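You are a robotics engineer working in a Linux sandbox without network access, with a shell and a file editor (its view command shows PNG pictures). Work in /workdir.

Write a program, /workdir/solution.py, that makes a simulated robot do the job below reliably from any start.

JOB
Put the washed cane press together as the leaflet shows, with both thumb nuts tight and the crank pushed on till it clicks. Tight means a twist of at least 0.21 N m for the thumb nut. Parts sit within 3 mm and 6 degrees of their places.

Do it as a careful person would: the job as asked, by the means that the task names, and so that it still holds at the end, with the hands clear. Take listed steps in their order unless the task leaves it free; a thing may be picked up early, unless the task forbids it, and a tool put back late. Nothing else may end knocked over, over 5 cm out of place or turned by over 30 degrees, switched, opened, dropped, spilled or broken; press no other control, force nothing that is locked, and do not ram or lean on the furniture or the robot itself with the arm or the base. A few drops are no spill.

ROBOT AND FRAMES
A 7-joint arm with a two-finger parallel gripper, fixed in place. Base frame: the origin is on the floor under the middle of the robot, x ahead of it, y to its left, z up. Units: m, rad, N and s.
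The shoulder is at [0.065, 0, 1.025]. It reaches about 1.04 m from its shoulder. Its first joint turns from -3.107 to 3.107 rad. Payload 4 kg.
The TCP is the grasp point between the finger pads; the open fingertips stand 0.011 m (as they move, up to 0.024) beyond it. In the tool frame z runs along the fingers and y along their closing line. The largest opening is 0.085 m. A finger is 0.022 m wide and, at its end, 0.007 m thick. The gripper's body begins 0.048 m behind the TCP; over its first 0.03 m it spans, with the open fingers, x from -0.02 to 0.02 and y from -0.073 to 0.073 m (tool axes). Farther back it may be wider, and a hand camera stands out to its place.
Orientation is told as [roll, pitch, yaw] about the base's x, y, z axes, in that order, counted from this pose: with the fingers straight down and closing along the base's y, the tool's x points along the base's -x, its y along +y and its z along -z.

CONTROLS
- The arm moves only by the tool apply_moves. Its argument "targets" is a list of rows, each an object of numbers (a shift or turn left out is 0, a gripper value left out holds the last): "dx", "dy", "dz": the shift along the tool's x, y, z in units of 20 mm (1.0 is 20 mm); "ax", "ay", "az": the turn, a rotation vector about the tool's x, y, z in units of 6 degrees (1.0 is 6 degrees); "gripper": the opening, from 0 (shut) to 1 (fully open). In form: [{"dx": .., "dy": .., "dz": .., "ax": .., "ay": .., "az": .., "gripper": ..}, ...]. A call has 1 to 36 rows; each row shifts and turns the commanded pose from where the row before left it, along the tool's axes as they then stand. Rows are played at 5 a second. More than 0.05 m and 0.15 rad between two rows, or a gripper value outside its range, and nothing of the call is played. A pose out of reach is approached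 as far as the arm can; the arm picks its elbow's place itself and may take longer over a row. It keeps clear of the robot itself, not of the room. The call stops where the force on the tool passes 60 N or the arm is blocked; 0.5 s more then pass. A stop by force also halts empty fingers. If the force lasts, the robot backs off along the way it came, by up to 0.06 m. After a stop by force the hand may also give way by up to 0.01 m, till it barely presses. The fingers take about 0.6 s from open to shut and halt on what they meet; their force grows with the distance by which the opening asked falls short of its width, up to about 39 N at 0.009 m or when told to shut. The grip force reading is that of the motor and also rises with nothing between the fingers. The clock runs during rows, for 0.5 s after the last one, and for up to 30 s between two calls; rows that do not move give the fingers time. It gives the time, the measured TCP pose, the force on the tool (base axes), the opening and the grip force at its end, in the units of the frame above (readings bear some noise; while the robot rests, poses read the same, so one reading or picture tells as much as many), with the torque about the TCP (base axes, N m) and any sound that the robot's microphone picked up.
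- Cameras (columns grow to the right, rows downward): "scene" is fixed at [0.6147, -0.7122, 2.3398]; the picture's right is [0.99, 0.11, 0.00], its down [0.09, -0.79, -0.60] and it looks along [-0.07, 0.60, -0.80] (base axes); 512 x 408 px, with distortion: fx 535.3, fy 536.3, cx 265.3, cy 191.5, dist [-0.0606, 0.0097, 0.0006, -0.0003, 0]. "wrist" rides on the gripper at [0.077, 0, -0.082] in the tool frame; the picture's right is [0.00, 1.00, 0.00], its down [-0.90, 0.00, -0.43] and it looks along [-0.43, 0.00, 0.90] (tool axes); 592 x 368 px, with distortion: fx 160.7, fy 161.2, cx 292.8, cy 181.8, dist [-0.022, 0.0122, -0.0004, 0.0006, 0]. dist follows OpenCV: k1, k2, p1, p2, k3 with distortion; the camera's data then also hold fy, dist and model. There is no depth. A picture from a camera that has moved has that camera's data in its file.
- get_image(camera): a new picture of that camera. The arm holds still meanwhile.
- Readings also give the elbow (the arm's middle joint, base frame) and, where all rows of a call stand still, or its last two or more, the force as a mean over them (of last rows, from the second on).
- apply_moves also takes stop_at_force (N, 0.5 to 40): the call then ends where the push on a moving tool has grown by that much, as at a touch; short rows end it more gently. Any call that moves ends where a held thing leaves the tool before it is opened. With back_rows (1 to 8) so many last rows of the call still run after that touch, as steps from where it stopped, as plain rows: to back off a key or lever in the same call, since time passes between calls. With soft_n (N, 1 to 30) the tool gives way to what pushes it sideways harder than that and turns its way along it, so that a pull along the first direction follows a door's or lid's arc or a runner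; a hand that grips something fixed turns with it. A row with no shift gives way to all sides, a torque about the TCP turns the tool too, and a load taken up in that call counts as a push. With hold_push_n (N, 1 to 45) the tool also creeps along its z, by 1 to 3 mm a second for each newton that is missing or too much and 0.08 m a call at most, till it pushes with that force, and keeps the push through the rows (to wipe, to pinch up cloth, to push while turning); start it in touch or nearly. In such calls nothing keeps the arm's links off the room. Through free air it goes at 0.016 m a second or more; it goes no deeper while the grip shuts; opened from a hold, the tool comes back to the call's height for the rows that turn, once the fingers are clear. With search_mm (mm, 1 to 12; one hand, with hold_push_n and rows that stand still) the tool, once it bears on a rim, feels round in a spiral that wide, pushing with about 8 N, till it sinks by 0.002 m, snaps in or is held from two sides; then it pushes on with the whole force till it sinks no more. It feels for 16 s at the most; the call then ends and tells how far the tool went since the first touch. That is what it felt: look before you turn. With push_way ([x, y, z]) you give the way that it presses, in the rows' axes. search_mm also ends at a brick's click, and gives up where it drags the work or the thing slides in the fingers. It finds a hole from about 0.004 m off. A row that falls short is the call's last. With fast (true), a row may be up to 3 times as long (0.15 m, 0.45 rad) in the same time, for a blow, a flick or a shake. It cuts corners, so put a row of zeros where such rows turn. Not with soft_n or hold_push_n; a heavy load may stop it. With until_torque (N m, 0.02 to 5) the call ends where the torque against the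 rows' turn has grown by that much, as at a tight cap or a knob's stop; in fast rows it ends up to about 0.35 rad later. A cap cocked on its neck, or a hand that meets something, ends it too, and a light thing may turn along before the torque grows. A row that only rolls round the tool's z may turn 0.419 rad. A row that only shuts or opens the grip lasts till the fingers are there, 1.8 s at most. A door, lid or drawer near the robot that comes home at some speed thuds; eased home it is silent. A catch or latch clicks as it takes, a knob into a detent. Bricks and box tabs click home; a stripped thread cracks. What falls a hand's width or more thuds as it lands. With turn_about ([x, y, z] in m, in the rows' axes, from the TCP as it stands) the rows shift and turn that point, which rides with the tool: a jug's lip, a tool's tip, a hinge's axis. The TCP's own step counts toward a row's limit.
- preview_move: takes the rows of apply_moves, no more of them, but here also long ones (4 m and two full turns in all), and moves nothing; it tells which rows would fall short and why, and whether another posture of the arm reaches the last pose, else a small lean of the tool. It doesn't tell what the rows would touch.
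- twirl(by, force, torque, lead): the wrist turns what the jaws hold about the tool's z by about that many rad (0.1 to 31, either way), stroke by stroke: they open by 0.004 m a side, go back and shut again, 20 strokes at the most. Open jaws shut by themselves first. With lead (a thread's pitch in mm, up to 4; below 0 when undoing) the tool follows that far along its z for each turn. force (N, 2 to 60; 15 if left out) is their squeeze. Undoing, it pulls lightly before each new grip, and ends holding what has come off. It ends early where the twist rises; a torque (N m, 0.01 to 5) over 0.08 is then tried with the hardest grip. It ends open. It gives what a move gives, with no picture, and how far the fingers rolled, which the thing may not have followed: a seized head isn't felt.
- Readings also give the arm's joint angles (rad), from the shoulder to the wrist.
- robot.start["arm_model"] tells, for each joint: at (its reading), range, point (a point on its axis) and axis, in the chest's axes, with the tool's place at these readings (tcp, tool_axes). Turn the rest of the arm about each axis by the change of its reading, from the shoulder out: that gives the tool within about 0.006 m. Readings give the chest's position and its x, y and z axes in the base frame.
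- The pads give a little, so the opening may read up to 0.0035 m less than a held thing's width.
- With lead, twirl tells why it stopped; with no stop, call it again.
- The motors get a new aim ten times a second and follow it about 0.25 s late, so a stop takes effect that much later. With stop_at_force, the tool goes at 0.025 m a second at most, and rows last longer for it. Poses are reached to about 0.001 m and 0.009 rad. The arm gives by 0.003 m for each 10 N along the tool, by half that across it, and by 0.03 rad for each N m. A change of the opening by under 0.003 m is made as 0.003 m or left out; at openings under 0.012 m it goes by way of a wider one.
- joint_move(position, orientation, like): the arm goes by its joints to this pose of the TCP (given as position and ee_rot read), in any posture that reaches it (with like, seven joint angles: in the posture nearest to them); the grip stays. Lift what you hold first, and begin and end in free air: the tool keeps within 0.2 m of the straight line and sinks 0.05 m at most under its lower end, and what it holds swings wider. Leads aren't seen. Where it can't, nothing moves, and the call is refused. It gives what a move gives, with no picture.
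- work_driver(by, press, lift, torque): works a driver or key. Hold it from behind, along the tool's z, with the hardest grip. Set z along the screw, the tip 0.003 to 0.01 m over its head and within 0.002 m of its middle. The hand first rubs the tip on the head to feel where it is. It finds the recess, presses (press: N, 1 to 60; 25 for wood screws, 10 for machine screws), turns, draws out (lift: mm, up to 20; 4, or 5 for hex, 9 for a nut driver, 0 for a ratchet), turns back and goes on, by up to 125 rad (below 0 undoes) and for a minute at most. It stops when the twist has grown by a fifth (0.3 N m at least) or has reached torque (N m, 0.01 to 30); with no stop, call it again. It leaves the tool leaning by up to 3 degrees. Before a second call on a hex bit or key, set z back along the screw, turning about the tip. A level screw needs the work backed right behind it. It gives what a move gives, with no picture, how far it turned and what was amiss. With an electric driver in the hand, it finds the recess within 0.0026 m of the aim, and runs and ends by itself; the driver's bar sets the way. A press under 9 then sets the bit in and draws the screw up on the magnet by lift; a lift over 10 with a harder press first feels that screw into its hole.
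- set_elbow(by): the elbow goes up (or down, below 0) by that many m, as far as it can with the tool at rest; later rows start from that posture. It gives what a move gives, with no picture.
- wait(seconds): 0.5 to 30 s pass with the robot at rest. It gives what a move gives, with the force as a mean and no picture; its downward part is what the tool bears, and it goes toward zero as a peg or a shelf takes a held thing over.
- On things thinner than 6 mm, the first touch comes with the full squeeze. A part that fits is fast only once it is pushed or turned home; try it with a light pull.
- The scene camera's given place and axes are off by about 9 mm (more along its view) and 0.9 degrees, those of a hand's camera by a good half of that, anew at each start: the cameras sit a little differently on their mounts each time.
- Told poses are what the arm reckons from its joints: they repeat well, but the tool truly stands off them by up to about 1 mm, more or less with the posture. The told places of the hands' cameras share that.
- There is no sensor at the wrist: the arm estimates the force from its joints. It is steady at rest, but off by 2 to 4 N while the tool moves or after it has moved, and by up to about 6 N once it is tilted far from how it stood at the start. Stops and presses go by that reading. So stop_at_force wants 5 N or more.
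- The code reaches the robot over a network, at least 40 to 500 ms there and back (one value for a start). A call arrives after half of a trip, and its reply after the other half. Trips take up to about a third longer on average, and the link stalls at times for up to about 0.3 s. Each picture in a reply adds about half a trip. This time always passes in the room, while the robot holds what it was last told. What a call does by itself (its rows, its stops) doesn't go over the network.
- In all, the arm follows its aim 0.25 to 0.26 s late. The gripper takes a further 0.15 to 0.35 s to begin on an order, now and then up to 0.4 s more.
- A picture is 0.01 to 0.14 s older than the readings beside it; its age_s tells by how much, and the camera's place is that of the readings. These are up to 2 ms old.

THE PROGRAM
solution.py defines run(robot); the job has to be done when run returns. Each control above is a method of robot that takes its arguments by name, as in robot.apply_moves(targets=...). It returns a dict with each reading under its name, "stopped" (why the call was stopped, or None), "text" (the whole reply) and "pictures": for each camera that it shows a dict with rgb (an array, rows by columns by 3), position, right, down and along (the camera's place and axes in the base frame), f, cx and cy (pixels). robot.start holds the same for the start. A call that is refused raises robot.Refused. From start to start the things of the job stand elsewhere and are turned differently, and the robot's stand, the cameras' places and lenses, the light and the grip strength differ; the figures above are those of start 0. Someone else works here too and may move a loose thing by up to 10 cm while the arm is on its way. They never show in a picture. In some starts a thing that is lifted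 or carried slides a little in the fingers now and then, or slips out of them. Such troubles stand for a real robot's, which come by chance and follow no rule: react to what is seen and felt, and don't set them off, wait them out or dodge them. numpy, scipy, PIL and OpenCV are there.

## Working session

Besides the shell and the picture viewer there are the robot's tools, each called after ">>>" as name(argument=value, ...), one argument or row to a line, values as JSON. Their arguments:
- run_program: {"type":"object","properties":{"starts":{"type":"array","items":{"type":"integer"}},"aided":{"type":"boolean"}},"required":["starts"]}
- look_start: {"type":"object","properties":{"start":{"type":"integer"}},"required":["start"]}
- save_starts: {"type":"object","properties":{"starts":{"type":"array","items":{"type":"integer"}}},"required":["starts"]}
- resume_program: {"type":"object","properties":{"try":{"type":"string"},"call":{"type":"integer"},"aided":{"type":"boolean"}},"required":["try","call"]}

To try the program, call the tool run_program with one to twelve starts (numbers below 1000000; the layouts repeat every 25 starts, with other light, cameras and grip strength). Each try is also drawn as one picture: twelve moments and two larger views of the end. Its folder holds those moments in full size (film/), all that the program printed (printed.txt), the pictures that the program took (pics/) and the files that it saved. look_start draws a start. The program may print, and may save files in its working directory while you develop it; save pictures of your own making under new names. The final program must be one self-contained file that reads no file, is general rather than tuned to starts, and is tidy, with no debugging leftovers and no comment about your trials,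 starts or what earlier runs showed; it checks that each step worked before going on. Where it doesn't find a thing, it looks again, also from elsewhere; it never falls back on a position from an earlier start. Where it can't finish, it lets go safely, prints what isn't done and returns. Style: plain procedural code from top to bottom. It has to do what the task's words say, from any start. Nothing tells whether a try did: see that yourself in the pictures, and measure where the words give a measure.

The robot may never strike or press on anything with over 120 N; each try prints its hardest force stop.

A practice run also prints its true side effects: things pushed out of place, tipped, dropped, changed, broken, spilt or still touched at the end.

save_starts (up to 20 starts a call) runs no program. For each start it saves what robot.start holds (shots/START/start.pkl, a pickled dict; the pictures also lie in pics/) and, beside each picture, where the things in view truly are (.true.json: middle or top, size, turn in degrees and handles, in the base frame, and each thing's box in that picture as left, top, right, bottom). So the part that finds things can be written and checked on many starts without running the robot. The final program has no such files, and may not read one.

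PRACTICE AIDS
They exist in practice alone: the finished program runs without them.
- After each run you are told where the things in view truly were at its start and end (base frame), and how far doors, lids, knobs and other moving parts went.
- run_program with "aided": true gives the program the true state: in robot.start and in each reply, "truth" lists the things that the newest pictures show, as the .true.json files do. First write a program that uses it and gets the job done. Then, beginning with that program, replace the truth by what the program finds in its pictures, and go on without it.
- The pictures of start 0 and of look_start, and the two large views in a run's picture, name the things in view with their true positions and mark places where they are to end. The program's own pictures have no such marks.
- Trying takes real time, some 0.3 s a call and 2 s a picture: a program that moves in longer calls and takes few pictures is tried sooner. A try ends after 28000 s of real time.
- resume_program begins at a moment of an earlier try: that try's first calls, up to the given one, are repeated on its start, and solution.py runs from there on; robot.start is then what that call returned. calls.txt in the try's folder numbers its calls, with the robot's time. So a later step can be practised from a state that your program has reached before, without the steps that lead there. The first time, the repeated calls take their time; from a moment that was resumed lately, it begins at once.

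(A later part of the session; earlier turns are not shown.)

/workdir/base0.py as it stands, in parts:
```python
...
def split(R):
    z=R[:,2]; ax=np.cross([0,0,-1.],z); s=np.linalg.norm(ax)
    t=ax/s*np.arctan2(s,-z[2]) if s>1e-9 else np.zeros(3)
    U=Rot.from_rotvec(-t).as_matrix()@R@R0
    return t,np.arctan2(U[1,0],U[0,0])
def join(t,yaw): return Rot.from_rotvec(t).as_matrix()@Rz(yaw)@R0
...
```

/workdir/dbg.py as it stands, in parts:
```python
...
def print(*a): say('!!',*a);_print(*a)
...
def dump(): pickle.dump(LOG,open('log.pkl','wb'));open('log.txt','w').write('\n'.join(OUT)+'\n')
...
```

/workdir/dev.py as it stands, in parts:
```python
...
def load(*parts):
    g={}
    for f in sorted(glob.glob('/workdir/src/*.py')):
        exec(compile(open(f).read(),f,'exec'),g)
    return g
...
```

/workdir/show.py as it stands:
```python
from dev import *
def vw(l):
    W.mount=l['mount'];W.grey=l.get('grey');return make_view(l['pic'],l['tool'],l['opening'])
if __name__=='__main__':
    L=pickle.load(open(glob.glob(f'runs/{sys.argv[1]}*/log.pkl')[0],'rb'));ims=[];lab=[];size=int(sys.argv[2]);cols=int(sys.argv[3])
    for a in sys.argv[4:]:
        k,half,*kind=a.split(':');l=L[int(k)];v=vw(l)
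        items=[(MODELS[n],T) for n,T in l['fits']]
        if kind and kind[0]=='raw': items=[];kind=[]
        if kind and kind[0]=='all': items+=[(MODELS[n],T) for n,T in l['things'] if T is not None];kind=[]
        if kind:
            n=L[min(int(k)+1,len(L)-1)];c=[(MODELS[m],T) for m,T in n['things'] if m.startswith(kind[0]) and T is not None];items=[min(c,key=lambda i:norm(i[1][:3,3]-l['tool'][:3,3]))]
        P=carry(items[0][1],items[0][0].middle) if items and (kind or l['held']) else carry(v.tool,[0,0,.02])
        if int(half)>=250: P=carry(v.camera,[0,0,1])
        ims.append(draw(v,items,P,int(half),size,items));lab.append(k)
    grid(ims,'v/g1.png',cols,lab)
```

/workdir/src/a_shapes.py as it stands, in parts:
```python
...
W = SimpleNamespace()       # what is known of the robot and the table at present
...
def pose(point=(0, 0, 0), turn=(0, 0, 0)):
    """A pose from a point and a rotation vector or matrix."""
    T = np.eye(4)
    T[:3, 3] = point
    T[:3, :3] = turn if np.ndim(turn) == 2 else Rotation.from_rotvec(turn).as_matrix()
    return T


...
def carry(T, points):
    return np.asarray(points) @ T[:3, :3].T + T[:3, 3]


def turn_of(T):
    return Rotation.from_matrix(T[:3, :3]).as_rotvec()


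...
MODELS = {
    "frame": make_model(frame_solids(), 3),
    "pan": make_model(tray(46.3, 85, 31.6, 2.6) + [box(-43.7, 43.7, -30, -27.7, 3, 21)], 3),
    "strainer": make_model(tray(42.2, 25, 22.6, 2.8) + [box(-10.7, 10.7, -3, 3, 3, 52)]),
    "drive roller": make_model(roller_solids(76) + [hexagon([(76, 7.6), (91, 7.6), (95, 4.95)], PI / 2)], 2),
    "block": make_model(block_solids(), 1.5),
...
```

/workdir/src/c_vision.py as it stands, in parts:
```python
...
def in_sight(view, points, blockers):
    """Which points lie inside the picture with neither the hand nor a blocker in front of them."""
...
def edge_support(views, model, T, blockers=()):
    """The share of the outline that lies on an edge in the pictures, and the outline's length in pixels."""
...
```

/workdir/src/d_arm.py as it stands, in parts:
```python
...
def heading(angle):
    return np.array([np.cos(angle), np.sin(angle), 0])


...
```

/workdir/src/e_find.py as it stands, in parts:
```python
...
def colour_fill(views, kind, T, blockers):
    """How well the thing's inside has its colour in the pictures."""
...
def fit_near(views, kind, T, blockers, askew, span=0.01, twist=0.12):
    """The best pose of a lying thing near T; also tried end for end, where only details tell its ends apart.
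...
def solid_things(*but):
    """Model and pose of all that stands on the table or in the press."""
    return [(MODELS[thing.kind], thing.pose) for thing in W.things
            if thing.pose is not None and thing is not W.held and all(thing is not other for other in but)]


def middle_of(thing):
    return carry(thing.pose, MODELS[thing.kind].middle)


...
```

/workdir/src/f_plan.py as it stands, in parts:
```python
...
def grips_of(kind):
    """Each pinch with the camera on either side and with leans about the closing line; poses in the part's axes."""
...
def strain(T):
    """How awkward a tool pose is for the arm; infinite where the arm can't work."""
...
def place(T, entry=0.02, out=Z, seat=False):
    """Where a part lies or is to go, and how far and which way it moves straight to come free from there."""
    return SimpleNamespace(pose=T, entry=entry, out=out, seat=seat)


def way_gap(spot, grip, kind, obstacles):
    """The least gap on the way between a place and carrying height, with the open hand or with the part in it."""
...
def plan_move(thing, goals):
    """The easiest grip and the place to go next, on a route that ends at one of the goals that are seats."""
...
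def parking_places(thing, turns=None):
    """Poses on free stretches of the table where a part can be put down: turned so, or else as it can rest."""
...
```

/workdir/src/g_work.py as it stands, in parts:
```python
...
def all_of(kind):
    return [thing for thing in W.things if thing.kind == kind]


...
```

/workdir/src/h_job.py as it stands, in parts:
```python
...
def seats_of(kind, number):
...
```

```bash
cd /workdir && cat > t50.py <<'E'
import glob,re,collections
P=collections.Counter();Lo=collections.Counter();Wd=collections.Counter()
for f in sorted(glob.glob('runs/0[23]*/log.txt')):
    t=open(f).read()
    if '== pan' not in t or '== end' not in t: continue
    kind=None;seq=[]
    for l in t.split('\n'):
        m=re.match(r'  plan (.*?) (\(|None)',l)
        if m: kind=m[1];g=l
        if l.startswith('  close_in') and 'True' in l: seq.append([kind,'',g])
        if 'left the fingers' in l and seq: seq[-1][1]+='L'
        if 'WIDE' in l and seq: seq[-1][1]+='w'
    if any('L' in s[1] for s in seq):
        print(f.split('/')[1],' '.join(s[0][:2]+('('+s[1]+')' if s[1] else '') for s in seq))
        for k,e,g in seq: P[k]+=1;Lo[k]+='L' in e
    else: print(f.split('/')[1],'-',' '.join(s[0][:2]+'(w)' for s in seq if s[1]))
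print({k:(Lo[k],P[k]) for k in P})
E
python t50.py; python - <<'E'
import sys;sys.path.insert(0,'/workdir')
E
```

```text
021_start2 - 
021_start3 - 
022_start4 - pa(w) pa(w)
022_start5 - 
022_start6 - 
022_start7 - 
023_start10 - cr(w)
023_start11 - 
023_start8 pa(L) pa st(L) st dr bl bl pr yo nu nu(L) nu cr
023_start9 pa st(L) st dr bl bl(L) bl(L) bl pr yo nu nu cr
027_start112 - 
027_start113 pa(w) st dr bl bl(L) bl(L) bl bl pr yo nu nu cr(L) cr(w) cr(L) cr(w)
027_start114 - 
027_start115 - 
027_start116 - 
027_start117 - 
032_start118 - 
032_start119 - 
032_start120 - 
032_start121 pa st dr bl bl pr yo nu nu cr cr(L) cr
032_start122 pa(w) st dr bl bl pr yo nu(L) nu nu nu(L) nu nu nu cr cr
032_start123 - 
034_start124 - 
034_start125 pa st dr bl(L) bl bl bl pr yo(L) yo nu nu cr(w)
034_start126 - 
034_start127 pa(L) pa(w) st dr bl bl pr yo nu nu cr
034_start128 pa st dr bl bl pr yo nu(L) nu(L) nu(L) nu nu cr
034_start129 - 
037_start130 - 
037_start131 pa st dr bl bl pr yo nu nu(L) nu cr(L) cr(L) cr(L) cr
037_start132 pa st dr bl bl pr yo(L) yo nu nu cr
037_start133 pa st dr bl bl pr yo nu(L) nu nu cr
037_start134 - 
037_start135 - 
037_start136 pa st dr bl bl pr yo nu nu cr(L) cr(wL) cr
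{'pan': (2, 14), 'strainer': (2, 14), 'drive roller': (0, 12), 'block': (5, 31), 'pressure roller': (0, 12), 'yoke': (2, 14), 'nut': (8, 35), 'crank': (8, 23)}
```

```bash
cd /workdir && python show.py 037_start131 330 4 85:110 86:110 92:110 98:110 104:110 105:110 106:110 107:110
```

```text
(no output)
```

View /workdir/v/g1.png

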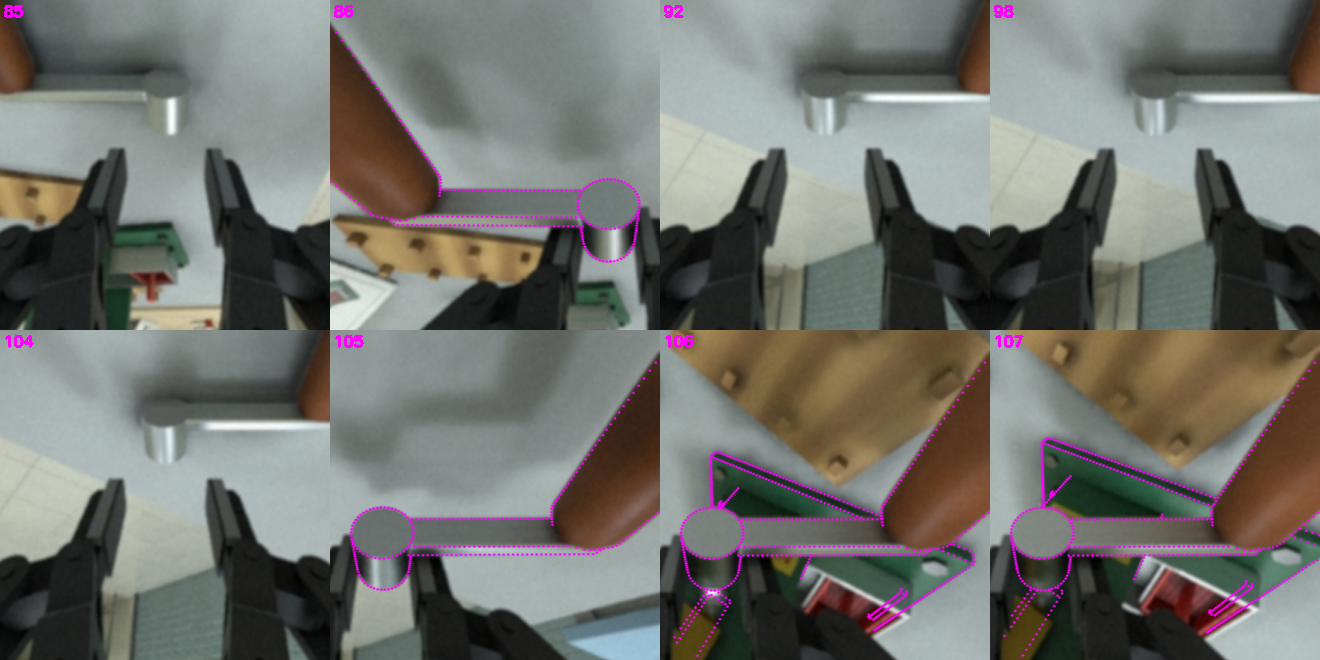

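>>> run_program(
  starts=[137,138,139,140,141,142,143,144,145,146,147,148],
)

```text
start 137: the program ran to its end; ended at 1173 s after 564 calls; force stops 0; side effects: none; picture: runs/038_start137/film.png
truly, at the start (base frame, m): juice pan middle [0.277, 0.473, 0.756], turned 135.0 degrees; pulp strainer middle [0.402, 0.556, 0.766], turned 148.0 degrees; drive roller middle [0.595, 0.242, 0.773], turned 106.0 degrees; bearing block middle [0.193, 0.544, 0.758], turned -88.0 degrees; bearing block middle [0.331, 0.197, 0.758], turned -159.0 degrees; pressure roller middle [0.647, 0.322, 0.773], turned 58.0 degrees; top yoke middle [0.33, 0.71, 0.77], turned -115.0 degrees; thumb nut middle [0.135, 0.411, 0.749], turned -144.0 degrees; thumb nut middle [0.223, 0.342, 0.749], turned 0.0 degrees; press crank middle [0.529, 0.119, 0.753], turned 61.0 degrees
truly, at the end (base frame, m): juice pan middle [0.44, 0.367, 0.768], turned -45.0 degrees; pulp strainer middle [0.4, 0.328, 0.782], turned 134.0 degrees; drive roller middle [0.468, 0.38, 0.855], turned -135.0 degrees; bearing block middle [0.498, 0.35, 0.881], turned 135.0 degrees; pressure roller middle [0.46, 0.39, 0.908], turned -135.0 degrees; top yoke middle [0.459, 0.389, 0.945], turned 134.0 degrees; thumb nut middle [0.518, 0.37, 0.955], turned 161.0 degrees; thumb nut middle [0.401, 0.408, 0.955], turned -34.0 degrees; press crank middle [0.549, 0.301, 0.814], turned 45.0 degrees; roller cradle middle [0.614, 0.285, 0.749], turned -41.0 degrees; leaflet middle [0.752, 0.459, 0.873], turned -50.0 degrees
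The press is put together.

start 138: the program ran to its end; ended at 1331 s after 630 calls; force stops 0; side effects: none; picture: runs/038_start138/film.png
truly, at the start (base frame, m): juice pan middle [0.261, 0.343, 0.756], turned 118.0 degrees; pulp strainer middle [0.325, 0.514, 0.766], turned -71.0 degrees; drive roller middle [0.653, 0.174, 0.773], turned 97.0 degrees; bearing block middle [0.21, 0.483, 0.758], turned 176.0 degrees; bearing block middle [0.344, 0.208, 0.758], turned 31.0 degrees; pressure roller middle [0.717, 0.244, 0.773], turned 48.0 degrees; top yoke middle [0.246, 0.669, 0.77], turned 90.0 degrees; thumb nut middle [0.538, 0.58, 0.749], turned 117.0 degrees; thumb nut middle [0.127, 0.441, 0.749], turned -13.0 degrees; press crank middle [0.754, 0.032, 0.753], turned 37.0 degrees
truly, at the end (base frame, m): juice pan middle [0.474, 0.331, 0.768], turned -45.0 degrees; pulp strainer middle [0.435, 0.291, 0.782], turned 135.0 degrees; drive roller middle [0.504, 0.344, 0.855], turned -135.0 degrees; bearing block middle [0.456, 0.392, 0.881], turned 135.0 degrees; bearing block middle [0.534, 0.314, 0.881], turned -45.0 degrees; pressure roller middle [0.494, 0.354, 0.908], turned 45.0 degrees; top yoke middle [0.496, 0.354, 0.945], turned -45.0 degrees; thumb nut middle [0.554, 0.334, 0.955], turned 94.0 degrees; thumb nut middle [0.436, 0.373, 0.955], turned -76.0 degrees; press crank middle [0.584, 0.265, 0.814], turned 46.0 degrees; roller cradle middle [0.68, 0.214, 0.749], turned -51.0 degrees; leaflet middle [0.864, 0.343, 0.873], turned -46.0 degrees
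Setback: the pan left the fingers
Setback: the strainer left the fingers
The press is put together.

start 139: the program ran to its end; ended at 1154 s after 536 calls; force stops 0; side effects: none; picture: runs/038_start139/film.png
truly, at the start (base frame, m): juice pan middle [0.223, 0.397, 0.756], turned 12.0 degrees; pulp strainer middle [0.473, 0.599, 0.766], turned -42.0 degrees; drive roller middle [0.516, 0.209, 0.773], turned 98.0 degrees; bearing block middle [0.325, 0.249, 0.758], turned -150.0 degrees; pressure roller middle [0.579, 0.28, 0.773], turned 49.0 degrees; top yoke middle [0.267, 0.677, 0.77], turned -29.0 degrees; thumb nut middle [0.191, 0.576, 0.749], turned 79.0 degrees; thumb nut middle [0.376, 0.551, 0.749], turned -52.0 degrees; press crank middle [0.591, 0.009, 0.753], turned 58.0 degrees; roller cradle middle [0.543, 0.25, 0.749], turned -50.0 degrees
truly, at the end (base frame, m): juice pan middle [0.44, 0.367, 0.768], turned -45.0 degrees; pulp strainer middle [0.401, 0.327, 0.782], turned -45.0 degrees; drive roller middle [0.469, 0.38, 0.855], turned -135.0 degrees; bearing block middle [0.499, 0.351, 0.881], turned 135.0 degrees; pressure roller middle [0.459, 0.389, 0.908], turned 45.0 degrees; top yoke middle [0.46, 0.389, 0.945], turned 135.0 degrees; thumb nut middle [0.401, 0.408, 0.955], turned 16.0 degrees; thumb nut middle [0.518, 0.37, 0.955], turned -79.0 degrees; press crank middle [0.548, 0.3, 0.814], turned -135.0 degrees; roller cradle middle [0.542, 0.249, 0.749], turned -50.0 degrees; leaflet middle [0.802, 0.388, 0.873], turned -31.0 degrees
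The press is put together.

start 140: the program ran to its end; ended at 330 s after 166 calls; force stops 0; side effects: none; picture: runs/038_start140/film.png
truly, at the start (base frame, m): juice pan middle [0.284, 0.348, 0.756], turned 130.0 degrees; pulp strainer middle [0.51, 0.525, 0.766], turned -106.0 degrees; drive roller middle [0.662, 0.186, 0.773], turned 109.0 degrees; bearing block middle [0.492, 0.101, 0.758], turned 57.0 degrees; bearing block middle [0.532, 0.221, 0.758], turned 105.0 degrees; pressure roller middle [0.709, 0.268, 0.773], turned 60.0 degrees; top yoke middle [0.181, 0.653, 0.77], turned 14.0 degrees; thumb nut middle [0.198, 0.387, 0.749], turned -48.0 degrees; thumb nut middle [0.178, 0.477, 0.749], turned -102.0 degrees; press crank middle [0.68, -0.013, 0.753], turned 28.0 degrees; yoke rest middle [0.207, 0.613, 0.752], turned -62.0 degrees
truly, at the end (base frame, m): juice pan middle [0.476, 0.332, 0.768], turned -45.0 degrees; pulp strainer middle [0.438, 0.292, 0.782], turned 135.0 degrees; drive roller middle [0.504, 0.344, 0.855], turned 45.0 degrees; bearing block middle [0.492, 0.101, 0.758], turned 57.0 degrees; bearing block middle [0.532, 0.221, 0.758], turned 105.0 degrees; pressure roller middle [0.709, 0.268, 0.773], turned -133.0 degrees; top yoke middle [0.181, 0.653, 0.77], turned 14.0 degrees; thumb nut middle [0.198, 0.387, 0.749], turned -48.0 degrees; thumb nut middle [0.178, 0.477, 0.749], turned -102.0 degrees; press crank middle [0.68, -0.013, 0.753], turned 28.0 degrees
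Setback: there is no grip on the block as it lies
Setback: there is no grip on the block as it lies
Setback: there is no grip on the block as it lies
Setback: there is no grip on the block as it lies
Setback: there is no grip on the block as it lies
Setback: there is no grip on the block as it lies
Setback: there is no grip on the block as it lies
Setback: there is no grip on the block as it lies
Setback: there is no grip on the block as it lies
Setback: there is no grip on the block as it lies
Setback: there is no grip on the block as it lies
Setback: there is no grip on the block as it lies
Setback: row 1 steps farther than a row can; nothing moved
Setback: row 1 steps farther than a row can; nothing moved
Setback: row 1 steps farther than a row can; nothing moved
Setback: row 1 steps farther than a row can; nothing moved
Setback: row 1 steps farther than a row can; nothing moved
Setback: row 1 steps farther than a row can; nothing moved
Not done: block, block, pressure roller, yoke, nut, nut, crank

start 141: the program ran to its end; ended at 1369 s after 549 calls; force stops 0; side effects: none; picture: runs/038_start141/film.png
truly, at the start (base frame, m): juice pan middle [0.297, 0.326, 0.756], turned -123.0 degrees; pulp strainer middle [0.551, 0.459, 0.766], turned 134.0 degrees; drive roller middle [0.542, 0.099, 0.773], turned 105.0 degrees; bearing block middle [0.153, 0.425, 0.758], turned 80.0 degrees; bearing block middle [0.378, 0.152, 0.758], turned -143.0 degrees; pressure roller middle [0.595, 0.178, 0.773], turned 57.0 degrees; top yoke middle [0.123, 0.595, 0.767], turned -154.0 degrees; thumb nut middle [0.361, 0.485, 0.749], turned -23.0 degrees; thumb nut middle [0.489, 0.645, 0.749], turned 102.0 degrees; press crank middle [0.696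, -0.007, 0.753], turned 35.0 degrees; roller cradle middle [0.563, 0.143, 0.749], turned -42.0 degrees
truly, at the end (base frame, m): juice pan middle [0.51, 0.297, 0.768], turned -45.0 degrees; pulp strainer middle [0.471, 0.257, 0.782], turned 135.0 degrees; drive roller middle [0.539, 0.309, 0.855], turned -135.0 degrees; bearing block middle [0.491, 0.357, 0.881], turned -45.0 degrees; bearing block middle [0.569, 0.279, 0.881], turned -45.0 degrees; pressure roller middle [0.53, 0.318, 0.908], turned 45.0 degrees; top yoke middle [0.53, 0.318, 0.945], turned 135.0 degrees; thumb nut middle [0.472, 0.337, 0.955], turned -50.0 degrees; thumb nut middle [0.589, 0.299, 0.955], turned 42.0 degrees; press crank middle [0.619, 0.23, 0.814], turned 46.0 degrees; roller cradle middle [0.562, 0.142, 0.749], turned -42.0 degrees; leaflet middle [0.902, 0.198, 0.873], turned -62.0 degrees
The press is put together.

start 142: the program ran to its end; ended at 1297 s after 574 calls; force stops 0; side effects: none; picture: runs/038_start142/film.png
truly, at the start (base frame, m): juice pan middle [0.385, 0.16, 0.756], turned -83.0 degrees; pulp strainer middle [0.369, 0.036, 0.766], turned -141.0 degrees; drive roller middle [0.482, -0.298, 0.773], turned 40.0 degrees; bearing block middle [0.365, -0.316, 0.758], turned -60.0 degrees; bearing block middle [0.344, -0.099, 0.758], turned 107.0 degrees; pressure roller middle [0.575, -0.314, 0.773], turned -9.0 degrees; top yoke middle [0.623, 0.133, 0.766], turned -102.0 degrees; thumb nut middle [0.544, 0.003, 0.749], turned -171.0 degrees; thumb nut middle [0.5, 0.317, 0.749], turned -100.0 degrees; press crank middle [0.505, -0.504, 0.753], turned 23.0 degrees; roller cradle middle [0.53, -0.3, 0.749], turned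 -108.0 degrees; leaflet middle [0.774, -0.314, 0.873], turned -93.0 degrees
truly, at the end (base frame, m): juice pan middle [0.521, -0.101, 0.768], turned -90.0 degrees; pulp strainer middle [0.466, -0.101, 0.782], turned 90.0 degrees; drive roller middle [0.55, -0.113, 0.855], turned -180.0 degrees; bearing block middle [0.55, -0.155, 0.881], turned 90.0 degrees; pressure roller middle [0.549, -0.1, 0.908], turned 0.0 degrees; top yoke middle [0.551, -0.101, 0.945], turned -90.0 degrees; thumb nut middle [0.522, -0.045, 0.955], turned 56.0 degrees; thumb nut middle [0.578, -0.155, 0.955], turned -167.0 degrees; press crank middle [0.55, -0.225, 0.814], turned 179.0 degrees; roller cradle middle [0.529, -0.299, 0.749], turned -108.0 degrees; leaflet middle [0.774, -0.314, 0.873], turned -93.0 degrees
Setback: the block left the fingers
The press is put together.

start 143: the program ran to its end; ended at 1217 s after 533 calls; force stops 0; side effects: none; picture: runs/038_start143/film.png
truly, at the start (base frame, m): juice pan middle [0.413, -0.06, 0.756], turned -91.0 degrees; pulp strainer middle [0.605, 0.013, 0.766], turned -37.0 degrees; drive roller middle [0.495, -0.38, 0.773], turned 55.0 degrees; bearing block middle [0.301, -0.276, 0.758], turned 149.0 degrees; bearing block middle [0.323, -0.153, 0.758], turned 33.0 degrees; pressure roller middle [0.589, -0.372, 0.773], turned 6.0 degrees; top yoke middle [0.381, 0.168, 0.767], turned -96.0 degrees; thumb nut middle [0.592, 0.247, 0.749], turned 139.0 degrees; thumb nut middle [0.647, -0.136, 0.749], turned 160.0 degrees; press crank middle [0.476, -0.563, 0.753], turned -36.0 degrees
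truly, at the end (base frame, m): juice pan middle [0.521, -0.201, 0.768], turned -90.0 degrees; pulp strainer middle [0.466, -0.201, 0.782], turned -90.0 degrees; drive roller middle [0.55, -0.213, 0.855], turned -180.0 degrees; bearing block middle [0.55, -0.255, 0.881], turned 90.0 degrees; pressure roller middle [0.55, -0.2, 0.908], turned -180.0 degrees; top yoke middle [0.549, -0.201, 0.945], turned 90.0 degrees; thumb nut middle [0.522, -0.145, 0.955], turned 69.0 degrees; thumb nut middle [0.578, -0.255, 0.955], turned 117.0 degrees; press crank middle [0.549, -0.325, 0.814], turned 180.0 degrees; roller cradle middle [0.541, -0.369, 0.749], turned -93.0 degrees; leaflet middle [0.778, -0.468, 0.873], turned -84.0 degrees
The press is put together.

start 144: the program ran to its end; ended at 1179 s after 564 calls; force stops 0; side effects: none; picture: runs/038_start144/film.png
truly, at the start (base frame, m): juice pan middle [0.37, 0.344, 0.756], turned 161.0 degrees; pulp strainer middle [0.547, 0.495, 0.766], turned 80.0 degrees; drive roller middle [0.705, 0.114, 0.773], turned 138.0 degrees; bearing block middle [0.559, 0.08, 0.758], turned -96.0 degrees; bearing block middle [0.451, 0.093, 0.758], turned 51.0 degrees; pressure roller middle [0.707, 0.209, 0.773], turned 89.0 degrees; top yoke middle [0.369, 0.692, 0.767], turned 106.0 degrees; thumb nut middle [0.266, 0.414, 0.749], turned -70.0 degrees; thumb nut middle [0.134, 0.461, 0.749], turned 106.0 degrees; press crank middle [0.752, -0.097, 0.753], turned 67.0 degrees
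truly, at the end (base frame, m): juice pan middle [0.545, 0.26, 0.768], turned -45.0 degrees; pulp strainer middle [0.506, 0.22, 0.782], turned -45.0 degrees; drive roller middle [0.575, 0.274, 0.855], turned -135.0 degrees; bearing block middle [0.605, 0.244, 0.881], turned 135.0 degrees; pressure roller middle [0.565, 0.282, 0.908], turned 45.0 degrees; top yoke middle [0.567, 0.283, 0.945], turned -45.0 degrees; thumb nut middle [0.507, 0.302, 0.955], turned -99.0 degrees; thumb nut middle [0.624, 0.264, 0.955], turned 28.0 degrees; press crank middle [0.654, 0.194, 0.814], turned -135.0 degrees; roller cradle middle [0.699, 0.162, 0.749], turned -10.0 degrees; leaflet middle [0.934, 0.344, 0.873], turned -45.0 degrees
The press is put together.

start 145: the program ran to its end; ended at 1239 s after 544 calls; force stops 0; side effects: none; picture: runs/038_start145/film.png
truly, at the start (base frame, m): juice pan middle [0.388, 0.091, 0.756], turned -22.0 degrees; pulp strainer middle [0.682, 0.049, 0.766], turned -165.0 degrees; drive roller middle [0.578, -0.258, 0.773], turned 44.0 degrees; bearing block middle [0.442, -0.151, 0.758], turned 68.0 degrees; bearing block middle [0.369, -0.065, 0.758], turned 130.0 degrees; pressure roller middle [0.673, -0.267, 0.773], turned -5.0 degrees; top yoke middle [0.688, 0.368, 0.767], turned -47.0 degrees; thumb nut middle [0.383, 0.412, 0.749], turned 167.0 degrees; thumb nut middle [0.416, 0.266, 0.749], turned 167.0 degrees; press crank middle [0.412, -0.402, 0.753], turned 10.0 degrees
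truly, at the end (base frame, m): juice pan middle [0.521, -0.05, 0.768], turned -89.0 degrees; pulp strainer middle [0.465, -0.052, 0.782], turned 90.0 degrees; drive roller middle [0.55, -0.063, 0.855], turned -180.0 degrees; bearing block middle [0.55, -0.104, 0.881], turned 90.0 degrees; pressure roller middle [0.55, -0.05, 0.908], turned -180.0 degrees; top yoke middle [0.55, -0.049, 0.945], turned -91.0 degrees; thumb nut middle [0.522, 0.005, 0.955], turned 90.0 degrees; thumb nut middle [0.578, -0.105, 0.955], turned 126.0 degrees; press crank middle [0.549, -0.175, 0.814], turned 180.0 degrees; roller cradle middle [0.626, -0.255, 0.749], turned -104.0 degrees; leaflet middle [0.846, -0.341, 0.873], turned -88.0 degrees
The press is put together.

start 146: the program ran to its end; ended at 316 s after 165 calls; force stops 0; side effects: none; picture: runs/038_start146/film.png
truly, at the start (base frame, m): juice pan middle [0.446, -0.029, 0.756], turned -112.0 degrees; pulp strainer middle [0.721, -0.052, 0.766], turned -73.0 degrees; drive roller middle [0.56, -0.467, 0.773], turned 33.0 degrees; bearing block middle [0.395, -0.256, 0.758], turned 178.0 degrees; bearing block middle [0.358, -0.338, 0.758], turned 1.0 degrees; pressure roller middle [0.651, -0.494, 0.773], turned -16.0 degrees; top yoke middle [0.513, 0.218, 0.767], turned -178.0 degrees; thumb nut middle [0.581, 0.01, 0.749], turned -45.0 degrees; thumb nut middle [0.403, 0.189, 0.749], turned -70.0 degrees; press crank middle [0.499, -0.63, 0.753], turned -11.0 degrees
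truly, at the end (base frame, m): juice pan middle [0.521, -0.25, 0.768], turned -89.0 degrees; pulp strainer middle [0.465, -0.251, 0.782], turned -90.0 degrees; drive roller middle [0.549, -0.264, 0.855], turned 0.0 degrees; bearing block middle [0.395, -0.256, 0.758], turned 178.0 degrees; bearing block middle [0.358, -0.338, 0.758], turned 1.0 degrees; pressure roller middle [0.651, -0.494, 0.773], turned 148.0 degrees; top yoke middle [0.513, 0.218, 0.767], turned -178.0 degrees; thumb nut middle [0.581, 0.01, 0.749], turned -45.0 degrees; thumb nut middle [0.403, 0.189, 0.749], turned -70.0 degrees; press crank middle [0.499, -0.63, 0.753], turned -11.0 degrees
Setback: there is no grip on the block as it lies
Setback: there is no grip on the block as it lies
Setback: there is no grip on the block as it lies
Setback: there is no grip on the block as it lies
Setback: there is no grip on the block as it lies
Setback: there is no grip on the block as it lies
Setback: there is no grip on the block as it lies
Setback: there is no grip on the block as it lies
Setback: there is no grip on the block as it lies
Setback: there is no grip on the block as it lies
Setback: there is no grip on the block as it lies
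Setback: row 1 steps farther than a row can; nothing moved
Setback: row 1 steps farther than a row can; nothing moved
Setback: row 1 steps farther than a row can; nothing moved
Setback: there is no grip on the block as it lies
Setback: row 1 steps farther than a row can; nothing moved
Setback: row 1 steps farther than a row can; nothing moved
Setback: row 1 steps farther than a row can; nothing moved
Setback: row 1 steps farther than a row can; nothing moved
Setback: row 1 steps farther than a row can; nothing moved
Setback: row 1 steps farther than a row can; nothing moved
Not done: block, block, pressure roller, yoke, nut, nut, crank

start 147: the program ran to its end; ended at 1364 s after 611 calls; force stops 0; side effects: none; picture: runs/038_start147/film.png
truly, at the start (base frame, m): juice pan middle [0.342, 0.297, 0.756], turned -42.0 degrees; pulp strainer middle [0.485, 0.114, 0.766], turned 39.0 degrees; drive roller middle [0.749, 0.055, 0.773], turned 116.0 degrees; bearing block middle [0.351, 0.427, 0.758], turned 91.0 degrees; bearing block middle [0.577, -0.039, 0.758], turned -50.0 degrees; pressure roller middle [0.788, 0.142, 0.773], turned 67.0 degrees; top yoke middle [0.505, 0.531, 0.77], turned 119.0 degrees; thumb nut middle [0.359, 0.1, 0.749], turned 71.0 degrees; thumb nut middle [0.242, 0.383, 0.749], turned 95.0 degrees; press crank middle [0.853, -0.084, 0.753], turned 67.0 degrees
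truly, at the end (base frame, m): juice pan middle [0.582, 0.226, 0.768], turned -45.0 degrees; pulp strainer middle [0.543, 0.185, 0.782], turned -45.0 degrees; drive roller middle [0.61, 0.238, 0.855], turned -135.0 degrees; bearing block middle [0.639, 0.208, 0.881], turned -45.0 degrees; pressure roller middle [0.601, 0.248, 0.908], turned -135.0 degrees; top yoke middle [0.601, 0.246, 0.945], turned -45.0 degrees; thumb nut middle [0.542, 0.266, 0.955], turned 38.0 degrees; thumb nut middle [0.66, 0.228, 0.955], turned 40.0 degrees; press crank middle [0.69, 0.16, 0.814], turned 45.0 degrees; roller cradle middle [0.761, 0.101, 0.749], turned -32.0 degrees; leaflet middle [1.001, 0.21, 0.873], turned -43.0 degrees
The press is put together.

start 148: the program ran to its end; ended at 2337 s after 1050 calls; force stops 0; side effects: none; picture: runs/038_start148/film.png
truly, at the start (base frame, m): juice pan middle [0.327, 0.36, 0.756], turned 107.0 degrees; pulp strainer middle [0.515, 0.326, 0.766], turned 165.0 degrees; drive roller middle [0.479, -0.041, 0.773], turned 47.0 degrees; bearing block middle [0.394, 0.015, 0.758], turned -28.0 degrees; bearing block middle [0.662, 0.239, 0.758], turned 1.0 degrees; pressure roller middle [0.574, -0.045, 0.773], turned -2.0 degrees; top yoke middle [0.355, 0.609, 0.767], turned -25.0 degrees; thumb nut middle [0.269, 0.144, 0.749], turned -136.0 degrees; thumb nut middle [0.494, 0.405, 0.749], turned -160.0 degrees; press crank middle [0.312, -0.081, 0.753], turned -14.0 degrees; yoke rest middle [0.51, 0.545, 0.752], turned -90.0 degrees
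truly, at the end (base frame, m): juice pan middle [0.471, 0.201, 0.768], turned -90.0 degrees; pulp strainer middle [0.515, 0.326, 0.766], turned 165.0 degrees; drive roller middle [0.479, -0.041, 0.773], turned 47.0 degrees; bearing block middle [0.394, 0.015, 0.758], turned -28.0 degrees; bearing block middle [0.662, 0.239, 0.758], turned 1.0 degrees; pressure roller middle [0.574, -0.045, 0.773], turned -2.0 degrees; top yoke middle [0.355, 0.609, 0.767], turned -25.0 degrees; thumb nut middle [0.269, 0.144, 0.749], turned -136.0 degrees; thumb nut middle [0.494, 0.405, 0.749], turned -160.0 degrees; press crank middle [0.312, -0.081, 0.753], turned -14.0 degrees; yoke rest middle [0.51, 0.545, 0.752], turned -90.0 degrees
Setback: the strainer isn't seen clearly
Setback: the strainer isn't seen clearly
Setback: the strainer isn't seen clearly
Setback: the strainer isn't seen clearly
Setback: the strainer isn't seen clearly
Setback: the strainer isn't seen clearly
Setback: the strainer isn't seen clearly
Setback: the strainer isn't seen clearly
Setback: the strainer isn't seen clearly
Setback: the strainer isn't seen clearly
Setback: the strainer isn't seen clearly
Setback: the strainer isn't seen clearly
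Not done: strainer, drive roller, block, block, pressure roller, yoke, nut, nut, crank
```

```bash
cd /workdir; for s in 140 146; do echo "# $s"; head -1 runs/038_start$s/log.txt | cut -c1-330; sed -n '/== drive/,$p' runs/038_start$s/log.txt | cut -c1-200 | uniq | head -22; done; echo "# 148"; head -1 runs/038_start148/log.txt | cut -c1-330; sed -n '/== strainer/,$p' runs/038_start148/log.txt | cut -c1-200 | head -24
```

```text
# 140
  search [1, 2, 3, 4, 5, 6, 7, 8, 9, 10] False [('yoke', 0.57), ('strain', 0.56), ('crank', 0.59), ('pan', 0.49), ('pressu', 0.5), ('drive ', 0.44), ('block', 0.47), ('block', 0.48), ('nut', 0.59), ('nut', 0.65), ('cradle', 0.58), ('yoke r', 0.54)]
== drive roller 109 t 234.3
  plan drive roller ([0.0, 0.0, 0.0], [0.0, 1.0, 0.0], 'lean 0/0', True, '[0.0, 0.0, 115.0][0.0, -0.0, 0.0]')
  close_in[25..26] True -
  held[27] #126 0.57 moved [-0.1, 0.0, -0.7] [-0.0, 0.2, -0.0] open 47.6 -
  held[28] #131 0.56 moved [0.3, 0.0, 1.1] [0.0, -1.3, 0.0] open 47.6 -
  held[29] #136 0.59 moved [-0.2, -0.0, -1.2] [0.0, 1.4, -0.1] open 47.6 -
  #143 apply_moves {'stop_at_force': 6} stopped in row 9: the force on the tool changed by as much as was aske [-0.7, 0.8, -4.9] {}
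  held[30] #145 0.55 moved [-0.1, -0.0, -0.1] [-0.0, -0.2, 0.0] open 47.6 -
  put [-1.0, 0.6, 1.0][0.3, 0.1, 0.2]
  seated[31] True 0.54 [-1.1, -0.4, 0.8][0.1, 0.0, -0.3] -
== block 149 t 288.8
  plan block None
!! Setback: there is no grip on the block as it lies
  plan block None
!! Setback: there is no grip on the block as it lies
  plan block None
!! Setback: there is no grip on the block as it lies
  plan block None
!! Setback: there is no grip on the block as it lies
  plan block None
!! Setback: there is no grip on the block as it lies
  plan block None
# 146
  search [1, 2, 3, 4, 5, 6, 7, 8, 9, 10] False [('yoke', 0.63), ('strain', 0.6), ('crank', 0.73), ('pan', 0.57), ('pressu', 0.57), ('drive ', 0.58), ('block', 0.54), ('block', 0.37), ('nut', 0.77), ('nut', 0.64), ('cradle', 0.6), ('yoke r', 0.71)]
== drive roller 107 t 223.9
  plan drive roller ([0.0, 0.0, 0.0], [0.0, 1.0, 0.0], 'lean 0/0', True, '[-0.0, 0.0, 115.0][-0.0, 0.0, -0.0]')
  close_in[25..26] True -
  held[27] #126 0.63 moved [0.2, 0.0, -0.6] [-0.0, 0.3, -0.1] open 47.6 -
  held[28] #131 0.67 moved [0.0, -0.1, -0.0] [-0.0, -0.0, 0.1] open 47.6 -
  held[29] #134 0.68 moved [0.0, 0.0, -0.0] [0.0, -0.0, -0.0] open 47.6 -
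  #140 apply_moves {'stop_at_force': 6} stopped in row 11: the force on the tool changed by as much as was ask [0.6, 0.4, -4.9] {}
  held[30] #142 0.64 moved [-0.0, 0.0, -0.1] [0.0, 0.1, -0.0] open 47.6 -
  put [-0.2, 0.4, 0.8][0.2, 0.1, 0.1]
  seated[31] True 0.57 [0.1, -0.3, 0.2][0.1, -0.3, -0.1] -
== block 146 t 278.5
  plan block None
!! Setback: there is no grip on the block as it lies
  plan block None
!! Setback: there is no grip on the block as it lies
  plan block None
!! Setback: there is no grip on the block as it lies
  plan block None
!! Setback: there is no grip on the block as it lies
  plan block None
!! Setback: there is no grip on the block as it lies
  plan block None
# 148
  search [1, 2, 3, 4, 5, 6, 7, 8, 9, 10] False [('yoke', 0.64), ('strain', 0.58), ('crank', 0.67), ('pan', 0.6), ('pressu', 0.57), ('drive ', 0.5), ('block', 0.59), ('block', 0.51), ('nut', 0.55), ('nut', 0.52), ('cradle', 0.54), ('yoke r', 0.68)]
== strainer 88 t 231.2
  plan strainer ([0.0, 0.0, 44.0], [1.0, 0.0, 0.0], 'lean 6/6', True, '[-1.6, -85.2, 16.0][0.0, -0.0, 0.0]')
  moved[21] nut -
  search [22, 23] True [('nut', 0.49)]
  close_in[21..23] False -
  plan strainer ([0.0, 0.0, 44.0], [1.0, 0.0, 0.0], 'lean 6/6', True, '[-1.6, -85.2, 16.0][0.0, -0.0, 0.0]')
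  moved[24] nut -
  search [25, 26] True [('nut', 0.49)]
  close_in[24..26] False -
  plan strainer ([0.0, 0.0, 44.0], [1.0, 0.0, 0.0], 'lean 6/6', True, '[-1.6, -85.2, 16.0][0.0, -0.0, 0.0]')
  moved[27] nut -
  search [28, 29] True [('nut', 0.51)]
  close_in[27..29] False -
  plan strainer ([0.0, 0.0, 44.0], [1.0, 0.0, 0.0], 'lean 6/6', True, '[-1.6, -85.2, 16.0][0.0, -0.0, 0.0]')
  moved[30] nut -
  search [31, 32] True [('nut', 0.5)]
  close_in[30..32] False -
  plan strainer ([0.0, 0.0, 44.0], [1.0, 0.0, 0.0], 'lean 6/6', True, '[-1.6, -85.2, 16.0][0.0, -0.0, 0.0]')
  moved[33] nut -
  search [34, 35] True [('nut', 0.48)]
  close_in[33..35] False -
!! Setback: the strainer isn't seen clearly
  plan strainer ([0.0, 0.0, 44.0], [1.0, 0.0, 0.0], 'lean 6/6', True, '[-1.6, -85.2, 16.0][0.0, -0.0, 0.0]')
  moved[36] nut -
```

```bash
cd /workdir && cat > t51.py <<'E'
from dev import *
for d,n,s in (('runs/038_start140',149,140),('runs/038_start146',146,146)):
    vars(W).update(pickle.load(open(d+f'/state_{n}.pkl','rb')))
    for t in all_of('block'):
        print(s,middle_of(t).round(3),np.degrees(turn_of(t.pose)).round(),t.score)
        for num in (0,1):
            seats=seats_of('block',num);print('  plan',plan_move(t,seats) is not None)
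        seats=seats_of('block',0);obs=solid_things(t);G=grips_of('block')
        for name,sp in [('lying',place(t.pose))]+[('seat',x) for x in seats[:2]]:
            ok=[(round(way_gap(sp,g,'block',obs)*1e3,1),np.argmax(abs(g.closing))) for g in G if strain(sp.pose@g.pose)<.5]
            print('  ',name,len(ok),sorted(ok,reverse=True)[:4])
        print('  parking',len(parking_places(t)))
    for t in W.things:
        if t.pose is not None: print('     ',t.kind,(carry(inv(W.frame),middle_of(t))*1e3).round(),np.degrees(turn_of(inv(W.frame)@t.pose)).round())
        else: print('     ',t.kind,None)
E
python t51.py
```

```text
140 [0.491 0.1   0.758] [ 0.  0. 55.] 0.4701140695300593
  plan False
  plan False
   lying 44 [(np.float64(-0.6), np.int64(1)), (np.float64(-0.6), np.int64(1)), (np.float64(-0.6), np.int64(1)), (np.float64(-0.6), np.int64(1))]
   seat 38 [(np.float64(4.0), np.int64(0)), (np.float64(3.8), np.int64(0)), (np.float64(3.6), np.int64(0)), (np.float64(3.6), np.int64(0))]
   seat 38 [(np.float64(4.0), np.int64(0)), (np.float64(3.8), np.int64(0)), (np.float64(3.6), np.int64(0)), (np.float64(3.6), np.int64(0))]
  parking 72
140 [0.491 0.101 0.758] [  -0.   -0. -126.] 0.4814719461200552
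  plan False
  plan False
   lying 44 [(np.float64(-0.6), np.int64(1)), (np.float64(-0.6), np.int64(1)), (np.float64(-0.6), np.int64(1)), (np.float64(-0.6), np.int64(1))]
   seat 38 [(np.float64(4.0), np.int64(0)), (np.float64(3.8), np.int64(0)), (np.float64(3.6), np.int64(0)), (np.float64(3.6), np.int64(0))]
   seat 38 [(np.float64(4.0), np.int64(0)), (np.float64(3.8), np.int64(0)), (np.float64(3.6), np.int64(0)), (np.float64(3.6), np.int64(0))]
  parking 72
      frame [  0. -27. 112.] [ 0. -0.  0.]
      leaflet [307. 265. 134.] [-0. -0. -3.]
      yoke [-433.  -10.   29.] [-24. -17.  57.]
      strainer [  2. -84.  42.] [0. 0. 0.]
      crank [ 390. -129.   13.] [  0.   0. -17.]
      pan [  1. -29.  28.] [-0.  0.  0.]
      pressure roller [212.  92.  32.] [   0.    0. -174.]
      drive roller [ 12.  -0. 116.] [ 0.  0. -0.]
      block [ 176. -181.   18.] [  0.  -0. 101.]
      block [ 176. -180.   18.] [  0.   0. -81.]
      nut [-234. -186.    9.] [ 0. -0. 45.]
      nut [-312. -137.    9.] [ 0. -0. 45.]
      cradle [218.  44.   9.] [   0.    0. -174.]
      yoke rest [-387.  -20.   12.] [  0.  -0. 163.]
146 [ 0.359 -0.338  0.758] [  -0.   -0. -179.] 0.5408045750946627
  plan False
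  plan False
   lying 44 [(np.float64(-0.8), np.int64(1)), (np.float64(-0.8), np.int64(1)), (np.float64(-0.8), np.int64(1)), (np.float64(-0.8), np.int64(1))]
   seat 48 [(np.float64(4.1), np.int64(0)), (np.float64(4.1), np.int64(0)), (np.float64(4.1), np.int64(0)), (np.float64(4.1), np.int64(0))]
   seat 48 [(np.float64(4.1), np.int64(0)), (np.float64(4.1), np.int64(0)), (np.float64(4.1), np.int64(0)), (np.float64(4.1), np.int64(0))]
  parking 72
146 [ 0.361 -0.338  0.758] [  0.   0. 177.] 0.37384364255675273
  plan False
  plan False
   lying 44 [(np.float64(-0.8), np.int64(1)), (np.float64(-0.8), np.int64(1)), (np.float64(-0.8), np.int64(1)), (np.float64(-0.8), np.int64(1))]
   seat 48 [(np.float64(4.1), np.int64(0)), (np.float64(4.1), np.int64(0)), (np.float64(4.1), np.int64(0)), (np.float64(4.1), np.int64(0))]
   seat 48 [(np.float64(4.1), np.int64(0)), (np.float64(4.1), np.int64(0)), (np.float64(4.1), np.int64(0)), (np.float64(4.1), np.int64(0))]
  parking 72
      frame [  0. -28. 111.] [-0.  0. -0.]
      leaflet [303. 291. 132.] [ 0.  0. -4.]
      yoke [-469.  -38.   27.] [  0.   0. -88.]
      strainer [  0. -85.  42.] [  0.   0. 180.]
      crank [380. -51.  13.] [  0.  -0. -11.]
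      pan [ -0. -29.  28.] [0. 0. 1.]
      pressure roller [244. 102.  32.] [ -0.  -0. 155.]
      drive roller [ 14.  -0. 116.] [ 0. -0. -0.]
      block [  89. -191.   18.] [  0.   0. -89.]
      block [  88. -189.   18.] [  0.   0. -92.]
      nut [-439. -148.    9.] [ 0. -0. 90.]
      nut [-261.   31.    9.] [ 0. -0. 90.]
      cradle [224.  59.   9.] [ -0.  -0. 155.]
      yoke rest [-346.    9.   12.] [   0.    0. -180.]
```

```bash
cd /workdir && python show.py 038_start148 400 3 21:250:all 21:40:nut 22:40:nut 23:40:nut 24:40:nut 25:250:all
```

```text
(no output)
```

View /workdir/v/g1.png

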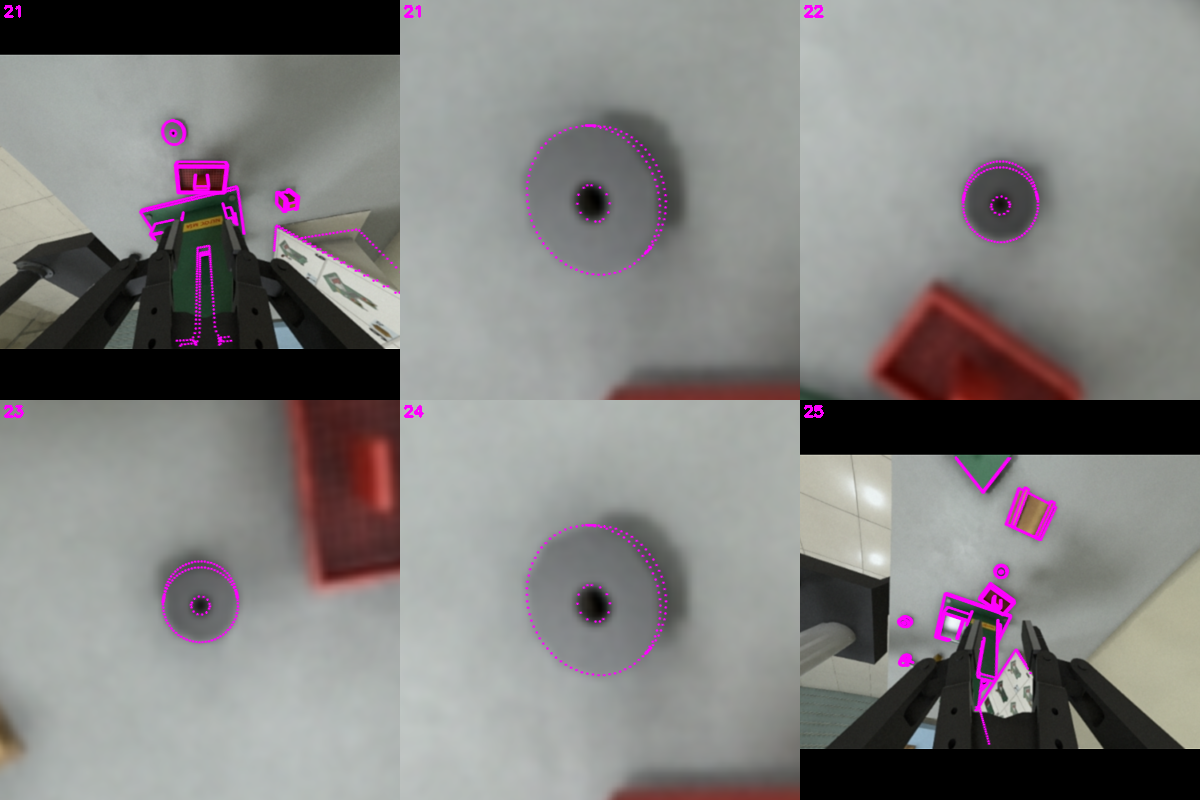

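```bash
cd /workdir && cat > t52.py <<'E'
from dev import *
from show import vw
from multiprocessing import Pool
import re,collections
def one(d):
    L=pickle.load(open(d+'/log.pkl','rb'));t=open(d+'/log.txt').read();out=[];rng=np.random.default_rng(0)
    ks=sorted({k for a,b,ok in re.findall(r'close_in\[(\d+)\.\.(\d+)\] (\w+)',t) if ok=='True' for k in (int(a),int(b))})
    if '148' in d: ks+=[21]
    for k in ks:
        l=L[k];v=vw(l);th=[(n,T) for n,T in l['things'] if T is not None];W.table=l['frame'][2,3]
        for i,(n,T) in enumerate(th):
            m=MODELS[n];c=carry(T,m.middle)
            if n in('frame','leaflet') or norm((c-l['tool'][:3,3])[:2])>.16+m.radius or norm((c-l['frame'][:3,3])[:2])<.1 : continue
            bl=[(MODELS[a],P) for j,(a,P) in enumerate(th) if j!=i]
            for there in (1,0):
                P=T if there else pose(rng.uniform(.04,.1)*heading(rng.uniform(0,7)))@T
                if in_sight(v,carry(P,m.points[::5]),bl).mean()<.6: continue
                P=fit_near([v],n,P,bl,False,.004,0)
                out.append((n,there,edge_support([v],m,P,bl)[0],colour_fill([v],n,P,bl),d[-3:],k))
    return out
if __name__=='__main__':
    with Pool(2) as p: R=sum(p.map(one,sorted(glob.glob('runs/03[78]*'))),[])
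    pickle.dump(R,open('v/t52.pkl','wb'))
    for n in sorted({r[0] for r in R}):
        a=np.array([r[2:4] for r in R if r[0]==n and r[1]]);b=np.array([r[2:4] for r in R if r[0]==n and not r[1]])
        lk=lambda x:x[:,0]*(.3+.7*x[:,1])
        print('%-16s there %3d sup'%(n,len(a)),np.percentile(a[:,0],[0,5,50]).round(2),'like',np.percentile(lk(a),[0,5,50]).round(2),'| gone sup',np.percentile(b[:,0],[50,95,100]).round(2),'like',np.percentile(lk(b),[50,95,100]).round(2))
    print([(r[0],round(r[2],2),round(float(r[3]),2),r[4],r[5]) for r in R if r[1] and r[2]*(.3+.7*r[3])<.31][:20])
E
timeout 570 python t52.py | sed 's/np.float64//g'
```

```text
block            there 114 sup [0.55 0.58 0.72] like [0.47 0.53 0.68] | gone sup [0.08 0.27 0.36] like [0.02 0.08 0.12]
cradle           there  53 sup [0.37 0.5  0.63] like [0.36 0.49 0.61] | gone sup [0.09 0.28 0.43] like [0.05 0.19 0.35]
crank            there  63 sup [0.51 0.56 0.67] like [0.51 0.55 0.66] | gone sup [0.12 0.26 0.36] like [0.04 0.17 0.26]
drive roller     there  36 sup [0.49 0.52 0.61] like [0.48 0.5  0.59] | gone sup [0.19 0.36 0.42] like [0.13 0.27 0.3 ]
nut              there 127 sup [0.53 0.65 0.77] like [0.2  0.4  0.72] | gone sup [0.05 0.17 0.37] like [0.02 0.07 0.2 ]
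pan              there  40 sup [0.41 0.46 0.64] like [0.41 0.45 0.63] | gone sup [0.12 0.36 0.38] like [0.11 0.36 0.37]
pressure roller  there  75 sup [0.47 0.49 0.6 ] like [0.35 0.46 0.58] | gone sup [0.17 0.25 0.28] like [0.06 0.09 0.12]
strainer         there  50 sup [0.49 0.52 0.69] like [0.49 0.52 0.68] | gone sup [0.08 0.21 0.25] like [0.03 0.09 0.11]
yoke             there  44 sup [0.54 0.61 0.71] like [0.52 0.54 0.65] | gone sup [0.1  0.23 0.26] like [0.05 0.14 0.19]
yoke rest        there  42 sup [0.52 0.53 0.62] like [0.5  0.51 0.61] | gone sup [0.09 0.16 0.17] like [0.03 0.07 0.09]
[('nut', (0.61), 0.03, '148', 21)]
```

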